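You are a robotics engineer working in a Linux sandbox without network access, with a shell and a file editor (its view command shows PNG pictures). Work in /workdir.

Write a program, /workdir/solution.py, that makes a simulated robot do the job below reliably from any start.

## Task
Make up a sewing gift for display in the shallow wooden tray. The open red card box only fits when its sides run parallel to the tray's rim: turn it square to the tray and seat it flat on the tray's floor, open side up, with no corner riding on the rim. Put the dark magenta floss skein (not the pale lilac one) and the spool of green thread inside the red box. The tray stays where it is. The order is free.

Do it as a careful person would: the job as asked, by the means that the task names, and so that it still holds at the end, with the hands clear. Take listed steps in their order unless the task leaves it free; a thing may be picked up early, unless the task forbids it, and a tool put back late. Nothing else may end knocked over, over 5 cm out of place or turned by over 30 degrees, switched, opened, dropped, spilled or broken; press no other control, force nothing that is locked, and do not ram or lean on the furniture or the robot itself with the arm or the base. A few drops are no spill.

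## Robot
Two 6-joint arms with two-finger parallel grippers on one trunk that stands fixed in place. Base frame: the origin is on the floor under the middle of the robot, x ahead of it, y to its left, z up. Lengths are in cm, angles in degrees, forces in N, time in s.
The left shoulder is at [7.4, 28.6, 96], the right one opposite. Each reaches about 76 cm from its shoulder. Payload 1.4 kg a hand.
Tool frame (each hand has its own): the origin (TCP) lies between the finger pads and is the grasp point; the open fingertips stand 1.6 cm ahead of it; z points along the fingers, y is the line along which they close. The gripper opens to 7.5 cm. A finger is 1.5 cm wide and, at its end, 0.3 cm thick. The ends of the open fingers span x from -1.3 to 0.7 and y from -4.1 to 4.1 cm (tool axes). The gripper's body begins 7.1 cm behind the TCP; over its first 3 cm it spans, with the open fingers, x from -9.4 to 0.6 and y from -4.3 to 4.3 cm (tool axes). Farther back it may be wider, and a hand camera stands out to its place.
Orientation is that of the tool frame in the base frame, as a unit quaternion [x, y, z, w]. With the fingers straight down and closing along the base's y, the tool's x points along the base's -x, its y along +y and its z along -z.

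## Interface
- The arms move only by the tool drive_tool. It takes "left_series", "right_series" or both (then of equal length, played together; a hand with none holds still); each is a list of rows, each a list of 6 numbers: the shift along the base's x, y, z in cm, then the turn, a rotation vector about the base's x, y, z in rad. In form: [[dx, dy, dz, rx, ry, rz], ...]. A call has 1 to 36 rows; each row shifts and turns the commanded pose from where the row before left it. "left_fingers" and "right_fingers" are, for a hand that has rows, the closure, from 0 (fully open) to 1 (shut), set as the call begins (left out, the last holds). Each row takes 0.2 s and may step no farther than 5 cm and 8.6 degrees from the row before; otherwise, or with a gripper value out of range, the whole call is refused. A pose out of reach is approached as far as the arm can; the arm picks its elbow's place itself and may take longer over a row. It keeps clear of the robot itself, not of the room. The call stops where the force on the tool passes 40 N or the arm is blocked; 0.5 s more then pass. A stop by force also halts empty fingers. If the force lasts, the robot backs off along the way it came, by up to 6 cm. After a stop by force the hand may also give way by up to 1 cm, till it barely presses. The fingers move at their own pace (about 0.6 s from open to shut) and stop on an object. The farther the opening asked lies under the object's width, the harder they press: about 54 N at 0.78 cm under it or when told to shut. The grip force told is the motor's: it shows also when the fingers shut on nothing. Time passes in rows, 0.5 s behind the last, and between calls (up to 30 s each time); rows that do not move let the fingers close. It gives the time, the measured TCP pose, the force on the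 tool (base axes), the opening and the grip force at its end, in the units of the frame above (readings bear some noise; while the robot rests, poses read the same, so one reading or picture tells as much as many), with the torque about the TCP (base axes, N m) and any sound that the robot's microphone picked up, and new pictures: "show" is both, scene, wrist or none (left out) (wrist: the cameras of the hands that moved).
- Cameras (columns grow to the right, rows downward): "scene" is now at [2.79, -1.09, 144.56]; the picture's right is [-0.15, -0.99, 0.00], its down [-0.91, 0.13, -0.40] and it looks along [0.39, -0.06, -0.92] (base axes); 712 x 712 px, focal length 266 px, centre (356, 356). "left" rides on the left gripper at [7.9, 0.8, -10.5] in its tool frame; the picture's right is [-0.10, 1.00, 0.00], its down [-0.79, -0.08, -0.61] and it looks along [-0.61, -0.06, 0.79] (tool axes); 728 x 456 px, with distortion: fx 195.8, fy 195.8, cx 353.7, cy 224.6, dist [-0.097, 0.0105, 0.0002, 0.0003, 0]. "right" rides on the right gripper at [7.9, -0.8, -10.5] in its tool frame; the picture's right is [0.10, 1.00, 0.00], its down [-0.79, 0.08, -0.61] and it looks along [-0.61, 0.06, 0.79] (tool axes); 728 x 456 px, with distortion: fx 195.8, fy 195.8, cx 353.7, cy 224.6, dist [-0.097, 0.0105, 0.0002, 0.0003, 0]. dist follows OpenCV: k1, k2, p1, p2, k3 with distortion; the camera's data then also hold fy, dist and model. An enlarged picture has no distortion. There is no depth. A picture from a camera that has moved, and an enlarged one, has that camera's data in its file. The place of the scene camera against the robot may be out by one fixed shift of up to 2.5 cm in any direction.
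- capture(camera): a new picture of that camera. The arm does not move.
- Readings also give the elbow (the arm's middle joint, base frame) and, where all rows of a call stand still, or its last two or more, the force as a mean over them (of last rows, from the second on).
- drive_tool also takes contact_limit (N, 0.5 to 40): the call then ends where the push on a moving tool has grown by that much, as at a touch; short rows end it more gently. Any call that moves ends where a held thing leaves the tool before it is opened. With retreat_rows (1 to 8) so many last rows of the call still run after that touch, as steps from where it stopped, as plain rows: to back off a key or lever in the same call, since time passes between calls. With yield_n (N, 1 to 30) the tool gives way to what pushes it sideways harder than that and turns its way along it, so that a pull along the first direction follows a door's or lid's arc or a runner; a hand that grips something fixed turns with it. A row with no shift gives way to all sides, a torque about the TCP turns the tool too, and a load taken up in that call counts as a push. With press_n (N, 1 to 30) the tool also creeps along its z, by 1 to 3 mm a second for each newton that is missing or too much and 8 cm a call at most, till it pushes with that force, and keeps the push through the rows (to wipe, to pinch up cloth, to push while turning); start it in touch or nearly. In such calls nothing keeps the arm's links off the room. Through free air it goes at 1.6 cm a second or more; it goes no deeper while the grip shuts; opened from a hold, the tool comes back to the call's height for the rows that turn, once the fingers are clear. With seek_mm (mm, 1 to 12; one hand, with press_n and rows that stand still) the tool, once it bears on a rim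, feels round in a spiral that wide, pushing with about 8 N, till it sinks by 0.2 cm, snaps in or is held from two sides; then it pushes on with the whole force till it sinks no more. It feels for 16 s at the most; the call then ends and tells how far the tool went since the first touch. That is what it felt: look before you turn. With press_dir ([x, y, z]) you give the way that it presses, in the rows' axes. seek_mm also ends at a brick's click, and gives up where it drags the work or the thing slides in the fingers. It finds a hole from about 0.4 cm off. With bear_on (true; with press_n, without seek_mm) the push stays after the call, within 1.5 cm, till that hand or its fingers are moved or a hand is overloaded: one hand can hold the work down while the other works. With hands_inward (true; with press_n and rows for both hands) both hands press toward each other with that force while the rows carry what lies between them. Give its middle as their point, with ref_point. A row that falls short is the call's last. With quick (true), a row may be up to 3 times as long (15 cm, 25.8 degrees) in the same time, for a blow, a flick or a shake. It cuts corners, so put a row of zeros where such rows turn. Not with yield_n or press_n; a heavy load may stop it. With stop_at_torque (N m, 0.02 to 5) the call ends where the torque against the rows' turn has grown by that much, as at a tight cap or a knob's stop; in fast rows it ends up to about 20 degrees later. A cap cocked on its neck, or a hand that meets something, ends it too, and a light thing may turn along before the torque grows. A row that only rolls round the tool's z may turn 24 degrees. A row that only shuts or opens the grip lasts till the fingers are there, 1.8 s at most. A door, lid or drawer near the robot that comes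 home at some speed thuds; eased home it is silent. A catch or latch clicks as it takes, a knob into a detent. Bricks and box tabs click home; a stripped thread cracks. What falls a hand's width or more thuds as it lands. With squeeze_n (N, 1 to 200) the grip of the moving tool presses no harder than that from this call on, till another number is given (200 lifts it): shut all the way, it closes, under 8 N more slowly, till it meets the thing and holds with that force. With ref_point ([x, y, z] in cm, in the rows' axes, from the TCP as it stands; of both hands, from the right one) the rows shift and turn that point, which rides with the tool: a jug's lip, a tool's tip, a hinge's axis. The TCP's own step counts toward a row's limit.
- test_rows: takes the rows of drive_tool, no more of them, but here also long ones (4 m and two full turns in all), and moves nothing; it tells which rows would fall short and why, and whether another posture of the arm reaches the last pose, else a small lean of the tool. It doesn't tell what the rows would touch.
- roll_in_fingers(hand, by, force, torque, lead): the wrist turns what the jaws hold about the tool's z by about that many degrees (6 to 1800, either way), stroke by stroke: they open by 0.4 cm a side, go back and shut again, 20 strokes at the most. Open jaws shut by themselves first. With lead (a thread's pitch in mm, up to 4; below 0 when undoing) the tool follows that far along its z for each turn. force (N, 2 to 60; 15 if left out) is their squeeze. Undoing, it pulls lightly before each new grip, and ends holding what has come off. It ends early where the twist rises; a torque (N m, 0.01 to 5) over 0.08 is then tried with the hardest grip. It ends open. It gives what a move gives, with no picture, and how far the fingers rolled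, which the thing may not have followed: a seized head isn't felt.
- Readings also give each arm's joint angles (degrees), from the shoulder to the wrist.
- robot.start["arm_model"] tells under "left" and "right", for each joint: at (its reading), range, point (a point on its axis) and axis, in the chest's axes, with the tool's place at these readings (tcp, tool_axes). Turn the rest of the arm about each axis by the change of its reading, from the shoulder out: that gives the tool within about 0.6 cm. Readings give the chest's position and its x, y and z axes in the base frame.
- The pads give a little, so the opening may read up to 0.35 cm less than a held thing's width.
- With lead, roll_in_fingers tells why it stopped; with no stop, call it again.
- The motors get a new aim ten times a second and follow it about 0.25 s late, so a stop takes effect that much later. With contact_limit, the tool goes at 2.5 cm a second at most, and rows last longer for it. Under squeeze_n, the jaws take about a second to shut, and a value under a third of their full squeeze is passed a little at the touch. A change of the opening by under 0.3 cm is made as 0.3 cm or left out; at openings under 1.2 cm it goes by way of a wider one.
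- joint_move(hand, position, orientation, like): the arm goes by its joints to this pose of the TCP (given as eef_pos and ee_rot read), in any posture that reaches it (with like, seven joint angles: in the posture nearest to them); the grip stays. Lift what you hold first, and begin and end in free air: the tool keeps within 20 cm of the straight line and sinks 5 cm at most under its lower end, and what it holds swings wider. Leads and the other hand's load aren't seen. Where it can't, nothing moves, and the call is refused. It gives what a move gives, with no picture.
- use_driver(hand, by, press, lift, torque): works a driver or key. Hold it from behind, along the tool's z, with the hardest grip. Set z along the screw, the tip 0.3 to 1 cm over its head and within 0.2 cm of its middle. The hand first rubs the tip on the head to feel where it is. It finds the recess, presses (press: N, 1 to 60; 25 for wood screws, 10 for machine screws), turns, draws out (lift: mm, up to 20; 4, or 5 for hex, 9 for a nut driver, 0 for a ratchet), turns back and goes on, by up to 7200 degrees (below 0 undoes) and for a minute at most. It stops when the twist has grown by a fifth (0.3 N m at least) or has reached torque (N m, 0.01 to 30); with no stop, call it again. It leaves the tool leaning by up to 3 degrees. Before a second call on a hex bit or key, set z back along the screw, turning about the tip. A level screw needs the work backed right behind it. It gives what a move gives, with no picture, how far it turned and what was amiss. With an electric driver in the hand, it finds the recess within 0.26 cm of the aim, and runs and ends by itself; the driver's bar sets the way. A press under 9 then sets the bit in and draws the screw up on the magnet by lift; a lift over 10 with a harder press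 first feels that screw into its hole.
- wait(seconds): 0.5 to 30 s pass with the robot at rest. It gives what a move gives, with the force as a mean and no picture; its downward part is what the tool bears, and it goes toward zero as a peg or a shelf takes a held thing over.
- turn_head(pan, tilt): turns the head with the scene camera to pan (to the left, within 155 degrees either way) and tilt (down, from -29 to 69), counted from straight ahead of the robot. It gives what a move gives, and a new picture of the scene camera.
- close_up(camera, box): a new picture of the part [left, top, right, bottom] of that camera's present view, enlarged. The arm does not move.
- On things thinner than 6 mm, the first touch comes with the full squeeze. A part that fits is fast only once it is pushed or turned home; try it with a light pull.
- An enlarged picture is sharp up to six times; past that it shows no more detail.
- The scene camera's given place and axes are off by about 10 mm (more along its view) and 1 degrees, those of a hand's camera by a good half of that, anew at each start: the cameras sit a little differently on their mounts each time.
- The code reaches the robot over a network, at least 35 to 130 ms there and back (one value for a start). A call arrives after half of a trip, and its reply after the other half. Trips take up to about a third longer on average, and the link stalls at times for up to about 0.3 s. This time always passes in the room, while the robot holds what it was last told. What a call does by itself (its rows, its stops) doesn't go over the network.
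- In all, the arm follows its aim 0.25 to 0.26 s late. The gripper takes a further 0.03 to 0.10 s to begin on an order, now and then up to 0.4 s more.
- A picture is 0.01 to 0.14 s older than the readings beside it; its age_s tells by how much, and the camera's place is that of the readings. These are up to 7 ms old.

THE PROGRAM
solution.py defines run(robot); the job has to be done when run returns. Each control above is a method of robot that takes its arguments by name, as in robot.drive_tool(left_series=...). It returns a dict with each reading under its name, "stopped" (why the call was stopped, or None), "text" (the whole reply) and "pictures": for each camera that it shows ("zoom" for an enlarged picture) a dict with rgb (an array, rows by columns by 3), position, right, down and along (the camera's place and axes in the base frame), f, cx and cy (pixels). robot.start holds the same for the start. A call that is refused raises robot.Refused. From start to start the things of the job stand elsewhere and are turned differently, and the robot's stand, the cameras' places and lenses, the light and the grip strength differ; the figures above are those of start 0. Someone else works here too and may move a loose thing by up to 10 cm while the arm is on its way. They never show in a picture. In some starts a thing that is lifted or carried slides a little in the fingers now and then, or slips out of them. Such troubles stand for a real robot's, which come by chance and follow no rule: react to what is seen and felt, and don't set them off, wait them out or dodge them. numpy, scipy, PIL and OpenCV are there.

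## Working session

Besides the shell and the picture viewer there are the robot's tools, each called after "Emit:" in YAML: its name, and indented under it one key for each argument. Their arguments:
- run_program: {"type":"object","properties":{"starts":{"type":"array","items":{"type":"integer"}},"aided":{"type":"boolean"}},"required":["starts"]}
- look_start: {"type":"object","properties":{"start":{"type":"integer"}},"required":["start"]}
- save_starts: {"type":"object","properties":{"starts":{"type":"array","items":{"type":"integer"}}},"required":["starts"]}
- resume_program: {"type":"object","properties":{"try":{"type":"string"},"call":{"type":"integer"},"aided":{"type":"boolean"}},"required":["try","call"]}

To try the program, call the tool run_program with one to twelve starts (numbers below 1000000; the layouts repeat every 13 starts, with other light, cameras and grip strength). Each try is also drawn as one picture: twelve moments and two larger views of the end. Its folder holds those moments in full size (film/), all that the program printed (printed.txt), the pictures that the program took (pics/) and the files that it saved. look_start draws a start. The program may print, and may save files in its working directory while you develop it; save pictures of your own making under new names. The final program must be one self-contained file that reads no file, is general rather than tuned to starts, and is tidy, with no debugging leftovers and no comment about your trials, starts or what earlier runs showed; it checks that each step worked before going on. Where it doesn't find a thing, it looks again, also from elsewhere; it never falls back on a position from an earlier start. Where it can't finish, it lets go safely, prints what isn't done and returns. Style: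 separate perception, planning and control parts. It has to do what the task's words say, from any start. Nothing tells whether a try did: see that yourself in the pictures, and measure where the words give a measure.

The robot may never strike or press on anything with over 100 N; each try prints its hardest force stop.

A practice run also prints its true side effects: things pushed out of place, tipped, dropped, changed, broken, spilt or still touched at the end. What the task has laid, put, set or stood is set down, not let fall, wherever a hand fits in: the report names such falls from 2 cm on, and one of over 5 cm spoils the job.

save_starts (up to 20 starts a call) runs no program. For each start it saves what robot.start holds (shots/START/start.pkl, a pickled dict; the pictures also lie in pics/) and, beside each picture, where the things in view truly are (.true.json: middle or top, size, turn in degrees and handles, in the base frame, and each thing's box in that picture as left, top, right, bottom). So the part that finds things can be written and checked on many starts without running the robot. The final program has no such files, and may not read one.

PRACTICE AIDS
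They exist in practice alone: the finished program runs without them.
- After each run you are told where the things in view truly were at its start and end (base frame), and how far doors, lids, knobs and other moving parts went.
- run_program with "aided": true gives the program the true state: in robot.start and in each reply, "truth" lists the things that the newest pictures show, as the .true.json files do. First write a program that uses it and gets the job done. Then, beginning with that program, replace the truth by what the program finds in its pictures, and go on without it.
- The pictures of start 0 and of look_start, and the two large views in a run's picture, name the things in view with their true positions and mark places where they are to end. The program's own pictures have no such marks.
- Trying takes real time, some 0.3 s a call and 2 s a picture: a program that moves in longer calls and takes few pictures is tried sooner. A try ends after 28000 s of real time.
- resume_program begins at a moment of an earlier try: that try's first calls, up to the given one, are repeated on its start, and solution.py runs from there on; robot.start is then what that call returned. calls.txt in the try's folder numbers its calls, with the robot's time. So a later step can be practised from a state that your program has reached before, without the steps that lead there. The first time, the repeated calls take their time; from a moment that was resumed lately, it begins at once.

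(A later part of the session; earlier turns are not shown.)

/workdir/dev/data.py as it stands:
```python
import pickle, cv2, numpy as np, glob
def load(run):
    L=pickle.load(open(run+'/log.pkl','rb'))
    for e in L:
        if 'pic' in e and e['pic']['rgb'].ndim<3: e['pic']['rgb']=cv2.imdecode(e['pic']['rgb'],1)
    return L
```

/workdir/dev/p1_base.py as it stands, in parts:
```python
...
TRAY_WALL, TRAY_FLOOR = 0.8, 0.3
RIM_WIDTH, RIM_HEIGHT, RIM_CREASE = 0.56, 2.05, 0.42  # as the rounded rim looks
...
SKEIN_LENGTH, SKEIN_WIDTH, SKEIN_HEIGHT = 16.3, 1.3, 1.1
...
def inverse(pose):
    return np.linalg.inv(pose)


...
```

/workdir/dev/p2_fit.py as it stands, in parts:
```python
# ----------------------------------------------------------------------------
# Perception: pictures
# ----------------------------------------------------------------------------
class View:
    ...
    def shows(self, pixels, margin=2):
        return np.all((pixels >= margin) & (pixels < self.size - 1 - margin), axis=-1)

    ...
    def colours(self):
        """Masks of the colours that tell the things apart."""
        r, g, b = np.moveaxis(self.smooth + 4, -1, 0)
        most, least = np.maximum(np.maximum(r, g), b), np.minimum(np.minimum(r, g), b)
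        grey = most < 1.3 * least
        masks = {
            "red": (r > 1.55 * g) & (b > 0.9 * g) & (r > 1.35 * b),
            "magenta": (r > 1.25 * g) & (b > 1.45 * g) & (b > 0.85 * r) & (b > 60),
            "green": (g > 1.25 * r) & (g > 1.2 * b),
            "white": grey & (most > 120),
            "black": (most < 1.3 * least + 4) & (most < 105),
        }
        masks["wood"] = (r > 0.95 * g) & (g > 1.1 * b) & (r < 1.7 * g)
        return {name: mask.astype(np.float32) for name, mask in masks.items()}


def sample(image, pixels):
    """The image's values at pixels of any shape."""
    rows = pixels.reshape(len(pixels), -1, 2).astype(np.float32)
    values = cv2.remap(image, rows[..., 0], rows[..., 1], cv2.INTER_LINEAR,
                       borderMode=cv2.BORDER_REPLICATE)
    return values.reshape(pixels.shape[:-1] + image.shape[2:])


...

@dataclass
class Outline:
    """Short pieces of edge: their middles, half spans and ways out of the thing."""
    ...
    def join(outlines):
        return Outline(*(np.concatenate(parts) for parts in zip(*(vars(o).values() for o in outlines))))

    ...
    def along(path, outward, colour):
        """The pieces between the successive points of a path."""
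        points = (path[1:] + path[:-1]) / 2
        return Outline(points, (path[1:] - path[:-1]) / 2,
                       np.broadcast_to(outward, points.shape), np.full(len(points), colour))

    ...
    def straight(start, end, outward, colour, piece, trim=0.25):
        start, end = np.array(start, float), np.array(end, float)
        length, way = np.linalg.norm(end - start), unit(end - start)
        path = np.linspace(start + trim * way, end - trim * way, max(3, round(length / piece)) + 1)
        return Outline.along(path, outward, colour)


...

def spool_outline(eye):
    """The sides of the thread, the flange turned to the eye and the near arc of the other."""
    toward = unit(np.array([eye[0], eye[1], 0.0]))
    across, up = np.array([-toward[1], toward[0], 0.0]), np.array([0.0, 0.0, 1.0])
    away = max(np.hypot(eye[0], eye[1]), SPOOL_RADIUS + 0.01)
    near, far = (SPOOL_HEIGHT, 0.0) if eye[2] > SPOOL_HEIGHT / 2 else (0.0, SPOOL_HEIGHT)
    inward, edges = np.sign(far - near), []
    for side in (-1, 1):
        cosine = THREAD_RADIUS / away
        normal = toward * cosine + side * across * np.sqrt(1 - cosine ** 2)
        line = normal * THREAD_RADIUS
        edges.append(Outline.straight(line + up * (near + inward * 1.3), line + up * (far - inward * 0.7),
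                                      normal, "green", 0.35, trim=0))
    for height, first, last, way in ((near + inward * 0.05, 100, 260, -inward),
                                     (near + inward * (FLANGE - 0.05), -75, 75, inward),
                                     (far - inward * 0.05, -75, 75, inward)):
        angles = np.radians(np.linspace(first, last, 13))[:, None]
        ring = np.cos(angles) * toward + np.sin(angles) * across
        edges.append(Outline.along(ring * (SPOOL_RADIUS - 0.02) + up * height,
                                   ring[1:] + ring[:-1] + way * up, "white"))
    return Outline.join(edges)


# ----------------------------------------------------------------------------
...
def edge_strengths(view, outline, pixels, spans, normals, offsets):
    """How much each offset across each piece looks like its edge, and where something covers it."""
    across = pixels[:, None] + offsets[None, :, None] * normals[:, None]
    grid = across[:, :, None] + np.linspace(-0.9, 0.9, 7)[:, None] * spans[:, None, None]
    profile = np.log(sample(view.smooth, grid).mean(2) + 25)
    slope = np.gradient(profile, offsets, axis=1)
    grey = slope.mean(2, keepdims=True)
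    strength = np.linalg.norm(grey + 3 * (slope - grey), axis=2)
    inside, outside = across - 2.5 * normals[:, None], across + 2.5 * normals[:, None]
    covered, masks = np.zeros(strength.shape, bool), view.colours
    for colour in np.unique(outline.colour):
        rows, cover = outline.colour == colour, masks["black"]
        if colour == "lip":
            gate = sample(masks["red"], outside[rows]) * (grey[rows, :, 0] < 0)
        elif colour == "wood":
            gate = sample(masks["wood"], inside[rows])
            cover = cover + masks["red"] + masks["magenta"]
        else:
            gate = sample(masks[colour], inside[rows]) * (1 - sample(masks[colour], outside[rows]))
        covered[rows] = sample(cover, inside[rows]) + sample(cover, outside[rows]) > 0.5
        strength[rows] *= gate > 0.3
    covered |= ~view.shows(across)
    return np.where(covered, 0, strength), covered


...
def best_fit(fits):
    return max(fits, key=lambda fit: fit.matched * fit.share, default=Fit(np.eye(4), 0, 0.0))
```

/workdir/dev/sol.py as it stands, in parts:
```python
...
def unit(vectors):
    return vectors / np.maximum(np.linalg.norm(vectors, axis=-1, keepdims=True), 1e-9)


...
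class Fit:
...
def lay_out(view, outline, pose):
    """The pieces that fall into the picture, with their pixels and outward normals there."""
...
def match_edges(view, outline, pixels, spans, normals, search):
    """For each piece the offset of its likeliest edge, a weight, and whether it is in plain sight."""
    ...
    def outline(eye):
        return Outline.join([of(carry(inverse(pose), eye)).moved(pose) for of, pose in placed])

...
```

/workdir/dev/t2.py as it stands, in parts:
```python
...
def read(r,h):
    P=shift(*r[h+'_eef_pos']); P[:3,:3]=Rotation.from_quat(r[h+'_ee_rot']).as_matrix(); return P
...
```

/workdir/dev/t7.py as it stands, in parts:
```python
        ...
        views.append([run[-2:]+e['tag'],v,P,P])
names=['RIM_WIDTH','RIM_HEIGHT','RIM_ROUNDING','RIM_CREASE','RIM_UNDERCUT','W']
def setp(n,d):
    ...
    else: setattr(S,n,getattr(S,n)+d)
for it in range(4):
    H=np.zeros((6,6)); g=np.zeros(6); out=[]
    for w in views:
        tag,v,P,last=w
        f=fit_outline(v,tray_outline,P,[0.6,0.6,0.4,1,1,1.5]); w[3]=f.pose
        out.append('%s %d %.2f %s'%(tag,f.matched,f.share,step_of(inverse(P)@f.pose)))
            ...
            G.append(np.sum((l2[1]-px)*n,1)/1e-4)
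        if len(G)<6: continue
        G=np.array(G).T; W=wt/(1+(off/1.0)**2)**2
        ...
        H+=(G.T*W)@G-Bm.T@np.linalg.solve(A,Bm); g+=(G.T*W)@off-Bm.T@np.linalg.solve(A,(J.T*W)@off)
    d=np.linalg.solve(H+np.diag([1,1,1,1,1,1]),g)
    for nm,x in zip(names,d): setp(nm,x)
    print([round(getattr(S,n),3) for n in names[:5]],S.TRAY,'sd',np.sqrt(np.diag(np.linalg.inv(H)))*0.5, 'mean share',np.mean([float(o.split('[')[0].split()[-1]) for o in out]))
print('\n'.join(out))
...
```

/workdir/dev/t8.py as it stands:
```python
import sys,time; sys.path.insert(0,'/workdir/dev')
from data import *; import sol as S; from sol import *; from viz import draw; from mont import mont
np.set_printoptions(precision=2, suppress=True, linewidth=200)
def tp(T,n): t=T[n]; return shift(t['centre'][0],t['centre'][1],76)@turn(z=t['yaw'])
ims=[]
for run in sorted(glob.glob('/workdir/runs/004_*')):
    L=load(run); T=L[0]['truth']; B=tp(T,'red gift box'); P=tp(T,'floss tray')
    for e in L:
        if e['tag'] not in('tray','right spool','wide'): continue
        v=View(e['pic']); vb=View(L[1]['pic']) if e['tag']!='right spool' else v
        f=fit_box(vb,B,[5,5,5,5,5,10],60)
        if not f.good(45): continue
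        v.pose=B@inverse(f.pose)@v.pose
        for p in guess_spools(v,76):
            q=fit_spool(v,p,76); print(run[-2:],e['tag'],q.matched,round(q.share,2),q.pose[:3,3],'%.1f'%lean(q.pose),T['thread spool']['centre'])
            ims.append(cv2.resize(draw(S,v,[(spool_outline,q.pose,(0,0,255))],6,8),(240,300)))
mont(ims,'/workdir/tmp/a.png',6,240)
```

View /workdir/tmp/a.png

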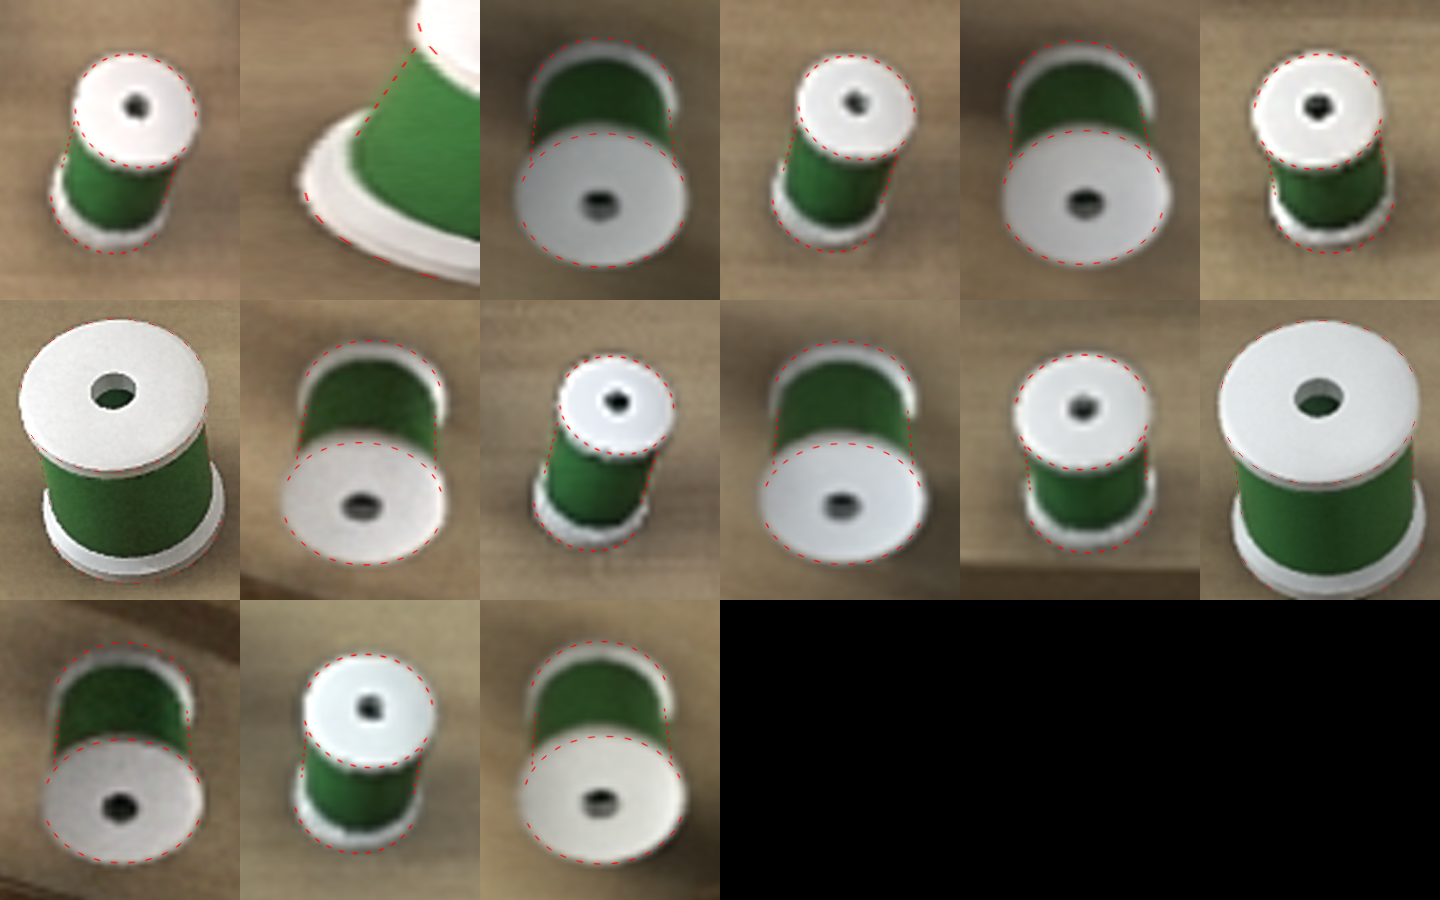

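```bash
cd /workdir; python3 - <<'E'
s=open('dev/p2_fit.py').read()
a=s.index('def spool_outline'); b=s.index('# ----------------------------------------------------------------------------\n# Perception: fitting')
s=s[:a]+'''def spool_outline(eye):
    """The border of the thread, and the back of the flange that is turned to the eye."""
    toward = unit(np.array([eye[0], eye[1], 0.0]))
    across, up = np.array([-toward[1], toward[0], 0.0]), np.array([0.0, 0.0, 1.0])
    away = max(np.hypot(eye[0], eye[1]), SPOOL_RADIUS + 0.01)
    near, far = (SPOOL_HEIGHT, 0.0) if eye[2] > SPOOL_HEIGHT / 2 else (0.0, SPOOL_HEIGHT)
    inward, cosine, edges = np.sign(far - near), THREAD_RADIUS / away, []
    for side in (-1, 1):
        normal = toward * cosine + side * across * np.sqrt(1 - cosine ** 2)
        line = normal * THREAD_RADIUS
        edges.append(Outline.straight(line + up * (near + inward * 1.3), line + up * (far - inward * 0.5),
                                      normal, "green", 0.3, trim=0))
    for radius, height, first, last, way, colour in (
            (SPOOL_RADIUS, near, 100, 260, -inward, "grey"),
            (SPOOL_RADIUS, near + inward * FLANGE, -50, 50, -inward, "green"),
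            (THREAD_RADIUS, far - inward * FLANGE, -65, 65, inward, "green")):
        angles = np.radians(np.linspace(first, last, 11))[:, None]
        ring = np.cos(angles) * toward + np.sin(angles) * across
        edges.append(Outline.along(ring * radius + up * height, way * up, colour))
    return Outline.join(edges)


'''+s[b:]
s=s.replace('''        grey = most < 1.3 * least
''','')
s=s.replace('''            "white": grey & (most > 120),
''','''            "grey": (most < 1.25 * least) & (most > 70),
''')
s=s.replace('''            "black": (most < 1.3 * least + 4) & (most < 105),
        }
        masks["wood"] = (r > 0.95 * g) & (g > 1.1 * b) & (r < 1.7 * g)
''','''            "black": (most < 1.3 * least + 4) & (most < 105),
            "wood": (r > 0.95 * g) & (g > 1.1 * b) & (r < 1.7 * g),
        }
''')
a=s.index('        rows, cover = outline.colour == colour'); b=s.index('    covered |= ~view.shows(across)')
s=s[:a]+'''        rows = outline.colour == colour
        if colour == "lip":
            gate = sample(masks["red"], outside[rows]) * (grey[rows, :, 0] < 0)
        elif colour == "wood":
            gate = sample(masks["wood"], inside[rows])
        else:
            gate = sample(masks[colour], inside[rows]) * (1 - sample(masks[colour], outside[rows]))
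        strength[rows] *= gate > 0.3
        for cover in COVERS.get(colour, ()):
            covered[rows] |= sample(masks[cover], inside[rows]) + sample(masks[cover], outside[rows]) > 0.5
'''+s[b:]
s=s.replace('''@dataclass
class Fit:''','''# The colours which show that something else stands before an edge.
COVERS = {"red": ["black"], "lip": ["black"], "wood": ["black", "red", "magenta"]}


@dataclass
class Fit:''')
open('dev/p2_fit.py','w').write(s)
E
cat dev/p[1-4]_*.py > dev/sol.py; python3 dev/t8.py
python3 - <<'E'
import json,glob
for i in range(13):
    T={t['name']:t for t in json.load(open(f'/workdir/shots/{i}/pics/000_scene.true.json'))['things'] if 'centre' in t}
    print(i,{k[:7]:(v['centre'][:2],v['yaw']) for k,v in T.items()})
E
```

```text
13 wide 24 0.52 [ 42.7  -15.92  76.01] 0.2 [42.7, -16.0, 78.1]
13 tray 8 0.73 [ 43.06 -16.11  76.  ] 0.1 [42.7, -16.0, 78.1]
13 right spool 20 0.43 [ 43.12 -15.76  75.81] 0.6 [42.7, -16.0, 78.1]
14 wide 24 0.52 [ 47.84 -17.87  76.01] 0.2 [47.8, -17.9, 78.1]
14 right spool 19 0.41 [ 48.38 -17.61  75.82] 0.7 [47.8, -17.9, 78.1]
15 wide 25 0.54 [39.99  5.33 76.01] 0.2 [40.2, 5.3, 78.1]
15 tray 33 0.72 [39.99  5.33 76.04] 0.7 [40.2, 5.3, 78.1]
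15 right spool 21 0.46 [40.32  5.82 75.83] 0.5 [40.2, 5.3, 78.1]
16 wide 28 0.61 [ 50.76 -16.45  76.01] 0.2 [50.7, -16.5, 78.1]
16 right spool 20 0.43 [ 50.87 -16.41  76.06] 0.3 [50.7, -16.5, 78.1]
17 wide 23 0.5 [40.7   6.08 76.02] 0.2 [40.7, 6.0, 78.1]
17 tray 32 0.74 [40.72  6.05 76.05] 0.8 [40.7, 6.0, 78.1]
17 right spool 25 0.54 [40.7   6.32 76.03] 0.3 [40.7, 6.0, 78.1]
19 wide 23 0.5 [43.29 -5.44 76.02] 0.2 [43.3, -5.5, 78.1]
19 right spool 21 0.46 [43.67 -5.08 75.85] 0.6 [43.3, -5.5, 78.1]
0 {'red gif': ([45.9, -28.7], -78.0), 'magenta': ([48.7, 22.9], 6.0), 'thread ': ([42.7, -16.0], 58.0), 'floss t': ([53.5, -1.0], -90.0)}
1 {'red gif': ([44.7, -31.4], 37.0), 'magenta': ([45.4, 36.4], 28.0), 'thread ': ([47.8, -17.9], 27.0), 'floss t': ([44.7, 11.1], -110.0), 'order c': ([39.5, -77.5], -93.0)}
2 {'red gif': ([42.1, -22.3], 30.0), 'magenta': ([44.7, 36.0], 45.0), 'thread ': ([40.2, 5.3], 19.0), 'floss t': ([53.5, 4.0], -90.0), 'order c': ([39.5, -77.5], -93.0)}
3 {'red gif': ([48.7, -31.4], 99.0), 'magenta': ([57.9, 26.4], -160.0), 'thread ': ([50.7, -16.5], 141.0), 'floss t': ([58.5, -1.0], -90.0)}
4 {'red gif': ([47.6, -22.4], 40.0), 'magenta': ([47.7, 29.4], -112.0), 'thread ': ([40.7, 6.0], -21.0), 'order c': ([44.5, -72.5], -93.0), 'floss t': ([55.8, 3.6], 1.0)}
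5 {'red gif': ([47.0, -30.6], 23.0), 'magenta': ([54.0, 36.7], 58.0), 'thread ': ([36.3, -17.2], 79.0), 'floss t': ([52.8, 4.2], -92.0), 'order c': ([39.5, -77.5], -93.0), 'brown g': ([52.5, -78.0], -90.0)}
6 {'red gif': ([50.6, -24.5], -74.0), 'magenta': ([55.5, 37.2], -4.0), 'thread ': ([43.3, -5.5], 4.0), 'floss t': ([43.4, 10.5], -35.0), 'order c': ([39.5, -77.5], -93.0), 'brown g': ([52.5, -78.0], -90.0)}
7 {'red gif': ([44.9, -33.3], -31.0), 'magenta': ([49.7, 28.7], 170.0), 'thread ': ([37.4, -7.2], -128.0), 'floss t': ([53.5, -1.0], -90.0), 'order c': ([39.5, -82.5], -93.0)}
8 {'red gif': ([45.9, -26.8], -34.0), 'magenta': ([49.4, 31.6], -32.0), 'thread ': ([42.0, 3.2], -137.0), 'floss t': ([53.5, -1.0], -90.0), 'order c': ([39.5, -82.5], -93.0)}
9 {'red gif': ([53.5, -33.2], -159.0), 'magenta': ([65.7, 29.7], 69.0), 'thread ': ([54.7, -14.0], 36.0), 'floss t': ([51.5, 3.3], -150.0)}
10 {'red gif': ([49.3, -22.2], -113.0), 'magenta': ([46.3, 27.4], -136.0), 'thread ': ([36.9, -17.5], -124.0), 'floss t': ([53.5, 4.0], -90.0), 'order c': ([39.5, -77.5], -93.0), 'brown g': ([52.5, -78.0], -90.0)}
11 {'red gif': ([51.4, -33.3], -82.0), 'magenta': ([46.1, 27.9], -173.0), 'thread ': ([41.5, 9.2], -92.0), 'floss t': ([53.5, 4.0], -90.0), 'order c': ([39.5, -77.5], -93.0), 'brown g': ([52.5, -78.0], -90.0)}
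12 {'red gif': ([52.4, -26.6], -106.0), 'magenta': ([50.2, 28.3], 130.0), 'thread ': ([40.5, -16.1], 149.0), 'floss t': ([53.1, -0.9], 86.0)}
```

```bash
cd /workdir; python3 - <<'E'
s=open('dev/p2_fit.py').read()
s=s.replace('''    profile = np.log(sample(view.smooth, grid).mean(2) + 25)
    slope = np.gradient(profile, offsets, axis=1)
''','''    profile = sample(view.smooth, grid).mean(2) + 25
    slope = np.gradient(profile, offsets, axis=1) / ndimage.gaussian_filter1d(profile, 10, axis=1)
''')
open('dev/p2_fit.py','w').write(s)
s=open('dev/t7.py').read()
s=s.replace("names=['RIM_WIDTH','RIM_HEIGHT','RIM_ROUNDING','RIM_CREASE','RIM_UNDERCUT','W']","names=['RIM_WIDTH','RIM_HEIGHT','RIM_CREASE','W']").replace('np.zeros((6,6)); g=np.zeros(6)','np.zeros((4,4)); g=np.zeros(4)').replace('len(G)<6','len(G)<4').replace('np.diag([1,1,1,1,1,1])','np.eye(4)').replace('names[:5]','names[:3]').replace('range(4):','range(3):').replace('[0.6,0.6,0.4,1,1,1.5]','[0.8,0.8,0.5,1,1,1.5]')
open('dev/t7.py','w').write(s)
E
cat dev/p[1-4]_*.py > dev/sol.py; export OMP_NUM_THREADS=1; python3 dev/t8.py; cp tmp/a.png tmp/b.png; python3 dev/t7.py
```

```text
13 wide 26 0.57 [ 42.7  -15.95  75.99] 0.0 [42.7, -16.0, 78.1]
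13 tray 8 0.73 [ 43.04 -16.1   76.  ] 0.1 [42.7, -16.0, 78.1]
13 right spool 26 0.57 [ 42.74 -15.96  75.97] 0.3 [42.7, -16.0, 78.1]
14 wide 25 0.54 [ 47.85 -17.89  75.99] 0.1 [47.8, -17.9, 78.1]
14 right spool 24 0.52 [ 48.1  -17.82  75.91] 0.5 [47.8, -17.9, 78.1]
15 wide 24 0.52 [40.04  5.3  75.98] 0.1 [40.2, 5.3, 78.1]
15 tray 33 0.72 [39.97  5.31 75.99] 0.4 [40.2, 5.3, 78.1]
15 right spool 25 0.54 [39.99  5.52 75.97] 0.2 [40.2, 5.3, 78.1]
16 wide 28 0.61 [ 50.76 -16.47  75.99] 0.1 [50.7, -16.5, 78.1]
16 right spool 29 0.63 [ 50.82 -16.46  76.01] 0.3 [50.7, -16.5, 78.1]
17 wide 26 0.57 [40.73  6.03 75.98] 0.1 [40.7, 6.0, 78.1]
17 tray 32 0.74 [40.71  6.03 75.99] 0.4 [40.7, 6.0, 78.1]
17 right spool 25 0.54 [40.77  6.19 75.92] 0.1 [40.7, 6.0, 78.1]
19 wide 25 0.54 [43.3  -5.46 75.99] 0.1 [43.3, -5.5, 78.1]
19 right spool 25 0.54 [43.43 -5.32 75.89] 0.6 [43.3, -5.5, 78.1]
[np.float64(0.535), np.float64(2.087), np.float64(0.454)] [19.   14.96  2.2 ] sd [0.   0.01 0.01 0.01] mean share 0.8239285714285716
[np.float64(0.524), np.float64(2.095), np.float64(0.459)] [19.   14.97  2.2 ] sd [0.   0.01 0.01 0.01] mean share 0.8303571428571429
[np.float64(0.515), np.float64(2.101), np.float64(0.46)] [19.   14.98  2.2 ] sd [0.   0.01 0.01 0.01] mean share 0.8303571428571427
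13tray 117 0.91 [-0.05  0.2  -0.07  0.04  0.13 -0.16]
13right spool 90 0.87 [-0.13  0.07  0.31  0.33  0.09 -0.38]
13right tray 93 0.83 [-0.31 -0.09  0.54  0.26  0.05 -0.29]
13left tray 46 0.78 [-0.41  0.26 -0.02  0.18 -0.1  -0.24]
13left tray 133 0.89 [-0.43  0.11  0.15  0.02 -0.07 -0.17]
14tray 141 0.95 [-0.23  0.41 -0.11  0.    0.01 -0.88]
14right spool 59 0.46 [-0.32  0.76  0.26 -0.24  0.05 -0.61]
14right tray 110 0.81 [-0.45  0.14  0.14  0.12 -0.04 -0.85]
14left tray 109 0.89 [-0.74  0.22  0.23 -0.14 -0.11 -1.09]
15tray 127 0.91 [-0.22  0.15 -0.4   0.32 -0.04  0.33]
15right spool 112 0.82 [-0.38 -0.35  0.41 -0.01  0.28  0.41]
15left tray 67 0.64 [-0.33  0.06 -0.05 -0.19 -0.37 -0.03]
15left tray 128 0.94 [-0.25 -0.12  0.08  0.47  0.06  0.48]
16tray 128 1.00 [ 0.02  0.31  0.02 -0.07 -0.02 -0.55]
16right spool 100 0.83 [-0.05  0.22  0.46  0.7   0.16 -0.64]
16right tray 105 0.78 [-0.23  0.04  0.56  0.5   0.04 -0.5 ]
16left tray 70 0.75 [ 0.05  0.5  -0.12 -0.09 -0.1  -0.64]
16left tray 127 0.93 [-0.11  0.36 -0.03  0.21 -0.03 -0.46]
17tray 115 0.94 [ 0.14  0.05 -0.08 -0.08  0.18 -0.44]
17right spool 109 0.84 [ 0.02  0.2   0.17  0.15  0.06 -0.36]
17right tray 105 0.78 [ 0.16  0.21  0.16  0.16  0.37 -0.67]
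17left tray 71 0.74 [ 0.45  0.72  0.05 -0.03  0.13 -0.61]
17left tray 116 0.85 [ 0.    0.38  0.12 -0.13 -0.5   0.01]
19tray 144 0.97 [ 0.06  0.21 -0.1  -0.04  0.06 -0.37]
19right spool 88 0.74 [-0.19  0.16  0.26 -0.3   0.05 -0.52]
19right tray 112 0.82 [-0.24  0.18  0.09 -0.13  0.07 -0.45]
19left tray 103 0.77 [-0.07  0.2  -0.14 -0.13 -0.12 -0.28]
19left tray 122 0.81 [-0.15  0.38 -0.19 -0.48 -0.32 -0.68]
```

```bash
cd /workdir; sed -i 's/0.56, 2.05, 0.42/0.53, 2.1, 0.45/' dev/p1_base.py; cat dev/p[1-4]_*.py > dev/sol.py; cat >> dev/t8.py <<'E'
E
python3 - <<'E'
s=open('/workdir/dev/t8.py').read()
s=s.replace("            ims.append(","            pose=inverse(v.pose)@q.pose; laid=lay_out(v,spool_outline(inverse(pose)[:3,3]),pose); o,w,_=match_edges(v,*laid,2.5); print('   ',' '.join('%.1f'%a if b>0.1 else '-' for a,b in zip(o,w)))\n            ims.append(")
open('/workdir/dev/t8.py','w').write(s)
E
python3 dev/t8.py | head -20
```

```text
13 wide 26 0.57 [ 42.7  -15.95  75.99] 0.0 [42.7, -16.0, 78.1]
    - - - -0.0 -0.5 -0.7 -0.9 -0.9 - - - - -0.1 -0.4 -0.4 -0.7 0.2 -0.0 0.0 -0.1 -0.1 -0.0 -0.1 -0.1 -0.1 -0.0 - -0.3 -0.2 -0.1 -0.0 0.1 0.3 0.4 - - -1.8 -2.2 -2.4 -2.6 -2.6 -2.5 -2.6 -2.5 -2.1 -1.8
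13 tray 8 0.73 [ 43.04 -16.1   76.  ] 0.1 [42.7, -16.0, 78.1]
    - - - 0.2 0.0 -0.0 -0.1 -0.2 -0.0 -0.0 -0.0
13 right spool 26 0.57 [ 42.74 -15.96  75.97] 0.3 [42.7, -16.0, 78.1]
    - - - -0.4 -0.7 -0.6 -0.6 -0.6 - - - - -0.5 -0.8 -0.9 -0.9 -0.1 0.0 0.1 0.0 -0.0 0.0 0.1 0.1 0.2 0.1 - -0.0 -0.1 0.0 -0.4 -0.5 -0.5 -0.5 - - -1.9 -2.3 -2.7 - -3.2 -3.2 - -3.1 -2.5 -1.9
14 wide 25 0.54 [ 47.85 -17.89  75.99] 0.1 [47.8, -17.9, 78.1]
    - - - -0.3 -0.5 -0.5 -0.6 -0.8 - - - - -0.3 -0.6 -0.6 -0.7 0.1 -0.0 -0.1 -0.1 -0.1 -0.0 -0.0 0.0 -0.0 0.0 - -0.2 -0.2 -0.1 0.0 0.2 0.4 0.4 - - -2.1 -2.4 -2.6 -2.8 -2.8 -3.1 - -2.5 -2.5 -2.2
14 right spool 24 0.52 [ 48.1  -17.82  75.91] 0.5 [47.8, -17.9, 78.1]
    - - - - -0.3 -0.3 -0.6 -0.6 - - - - -0.2 -0.8 -0.8 -0.7 0.1 -0.1 -0.1 -0.0 0.0 -0.0 -0.1 0.0 0.1 0.1 - 0.0 -0.0 0.1 -0.3 -0.4 -0.4 -0.4 - - -1.4 -1.8 -2.1 -2.3 -2.5 -2.5 -2.3 -2.1 -1.9 -1.4
15 wide 24 0.52 [40.04  5.3  75.98] 0.1 [40.2, 5.3, 78.1]
    - - - - -0.5 -0.6 -0.5 -0.3 - - - - - -0.2 -0.1 -0.4 -0.4 -0.4 -0.4 -0.5 -0.1 -0.4 -0.2 -0.2 -0.2 0.1 - -0.2 -0.1 0.3 0.3 0.0 0.2 -0.0 - - -1.4 -1.5 -1.8 -2.0 -2.1 -2.0 -2.0 -1.9 -1.7 -1.5
15 tray 33 0.72 [39.97  5.31 75.99] 0.4 [40.2, 5.3, 78.1]
    - 0.0 -0.2 -0.3 -0.7 -0.2 -0.1 -0.4 - - -0.1 -0.4 -0.4 -0.4 -0.1 -0.6 -0.1 0.0 0.1 0.2 0.2 0.2 0.2 0.1 0.0 -0.1 0.0 -0.2 -0.0 -0.3 -0.1 -0.1 -0.1 -0.1 -0.1 -0.1 - - - - - - - - - -
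15 right spool 25 0.54 [39.99  5.52 75.97] 0.2 [40.2, 5.3, 78.1]
    - - - -0.1 -0.2 -0.2 -0.2 -0.2 - - - - -0.1 -0.2 -0.4 -0.5 0.0 0.0 0.0 0.1 0.1 -0.0 0.0 -0.0 -0.0 0.1 - -0.2 -0.1 0.1 - - -0.8 -0.8 - - -1.8 -2.2 -2.4 -2.7 - - -3.2 -2.6 -2.2 -1.7
16 wide 28 0.61 [ 50.76 -16.47  75.99] 0.1 [50.7, -16.5, 78.1]
    - - -0.1 -0.4 -0.4 -0.3 -0.6 -0.8 - - - -0.2 -0.1 -0.4 -0.2 -0.6 -0.1 -0.0 0.0 -0.0 -0.1 0.1 0.0 -0.2 -0.1 -0.1 - -0.2 -0.3 -0.3 0.0 0.3 0.4 0.4 0.4 - -2.0 -2.3 -2.5 -2.6 -2.6 -2.7 -2.9 -2.6 -2.4 -2.0
16 right spool 29 0.63 [ 50.82 -16.46  76.01] 0.3 [50.7, -16.5, 78.1]
    - - 0.3 -0.3 -0.7 -0.9 -0.9 -0.9 - - - -0.2 -0.2 -0.3 -0.6 -0.6 0.0 -0.0 0.1 0.2 0.1 0.1 0.3 0.2 0.1 0.1 - 0.1 -0.1 -0.1 -0.1 -0.4 -0.5 -0.4 -0.4 - -2.3 -2.7 - - - - - -3.2 -2.6 -2.1
```

```bash
cd /workdir; python3 - <<'E'
s=open('dev/p1_base.py').read()
s=s.replace("SPOOL_HEIGHT, SPOOL_RADIUS, THREAD_RADIUS, FLANGE = 4.35, 1.42, 1.27, 0.22","SPOOL_HEIGHT, SPOOL_RADIUS, FLANGE = 4.3, 1.42, 0.2\nTHREAD_RADIUS, THREAD_END = 1.23, 0.65")
open('dev/p1_base.py','w').write(s)
s=open('dev/p2_fit.py').read()
s=s.replace("(THREAD_RADIUS, far - inward * FLANGE, -65","(THREAD_RADIUS, far - inward * THREAD_END, -65").replace("(near + inward * 1.3), line + up * (far - inward * 0.5)","(near + inward * 1.9), line + up * (far - inward * 0.7)").replace("FLANGE, -50, 50","FLANGE, -42, 42")
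open('dev/p2_fit.py','w').write(s)
E
cat dev/p[1-4]_*.py > dev/sol.py; python3 dev/t8.py | cut -c1-200 | awk 'NR%2==1 || NR<13'
```

```text
13 wide 35 0.83 [ 42.79 -15.99  75.98] 0.5 [42.7, -16.0, 78.1]
    - - 0.3 -0.1 -0.4 -0.5 - - - 0.1 -0.3 - 0.1 -0.1 -0.1 -0.2 -0.3 -0.2 -0.2 -0.2 -0.2 -0.1 -0.4 -0.5 -0.3 -0.3 -0.3 0.0 0.1 0.1 0.1 - -0.4 -0.3 -0.4 -0.4 -0.5 -0.3 -0.5 -0.4 -0.2 -0.2
13 tray 9 1.0 [ 42.81 -15.97  76.  ] 0.1 [42.7, -16.0, 78.1]
    0.1 0.1 -0.0 -0.0 -0.2 0.0 -0.1 -0.0 0.0
13 right spool 37 0.88 [ 42.81 -15.92  75.96] 0.8 [42.7, -16.0, 78.1]
    - 0.6 -0.2 -0.2 -0.2 -0.1 - - - 0.0 -0.3 -0.3 0.0 0.1 0.1 0.0 -0.1 -0.0 0.1 0.1 0.2 0.1 -0.1 -0.1 -0.1 -0.1 -0.5 -0.6 -0.8 -0.6 -0.6 - -0.0 -0.1 -0.2 -0.2 -0.2 -0.3 -0.3 -0.2 -0.1 -0.1
14 wide 36 0.86 [ 47.96 -17.93  75.97] 0.5 [47.8, -17.9, 78.1]
    - 0.1 -0.1 -0.3 -0.2 -0.3 - - - 0.0 -0.3 -0.3 0.1 -0.1 -0.2 -0.3 -0.2 -0.2 -0.3 -0.1 -0.2 -0.1 -0.3 -0.4 -0.3 -0.3 -0.2 -0.0 0.1 0.1 - - -0.4 -0.5 -0.6 -0.6 -0.6 -0.6 -0.2 -0.5 -0.5 -0.4
14 right spool 35 0.83 [ 48.1  -17.81  75.96] 0.6 [47.8, -17.9, 78.1]
    - - 0.1 0.0 -0.3 -0.3 - - - -0.3 -0.4 -0.3 0.2 0.0 -0.0 -0.0 0.0 0.0 -0.0 0.1 0.1 0.1 - 0.0 0.0 -0.2 -0.3 -0.4 -0.4 -0.4 -0.4 - -0.1 -0.1 -0.2 -0.1 -0.3 -0.1 -0.1 -0.1 -0.1 -0.0
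15 wide 34 0.81 [40.08  5.32 75.98] 0.3 [40.2, 5.3, 78.1]
    - - - -0.4 -0.2 -0.1 - - - - 0.1 0.0 -0.4 -0.4 -0.4 -0.5 -0.1 -0.4 -0.3 -0.2 -0.2 0.1 -0.3 -0.1 -0.1 0.3 0.2 -0.0 0.1 -0.0 -0.0 - -0.2 -0.1 -0.0 -0.2 -0.2 -0.1 -0.2 -0.2 -0.2 -0.1
15 tray 42 1.0 [40.07  5.33 76.  ] 1.4 [40.2, 5.3, 78.1]
15 right spool 35 0.83 [40.    5.53 76.02] 0.4 [40.2, 5.3, 78.1]
16 wide 40 0.95 [ 50.87 -16.52  75.98] 0.4 [50.7, -16.5, 78.1]
16 right spool 39 0.93 [ 50.94 -16.43  75.97] 0.9 [50.7, -16.5, 78.1]
17 wide 37 0.88 [40.81  6.04 75.98] 0.4 [40.7, 6.0, 78.1]
17 tray 42 1.0 [40.81  6.05 75.99] 1.4 [40.7, 6.0, 78.1]
17 right spool 37 0.88 [40.8   6.19 75.94] 0.4 [40.7, 6.0, 78.1]
19 wide 36 0.86 [43.39 -5.47 75.98] 0.5 [43.3, -5.5, 78.1]
19 right spool 37 0.88 [43.39 -5.35 75.98] 0.5 [43.3, -5.5, 78.1]
```

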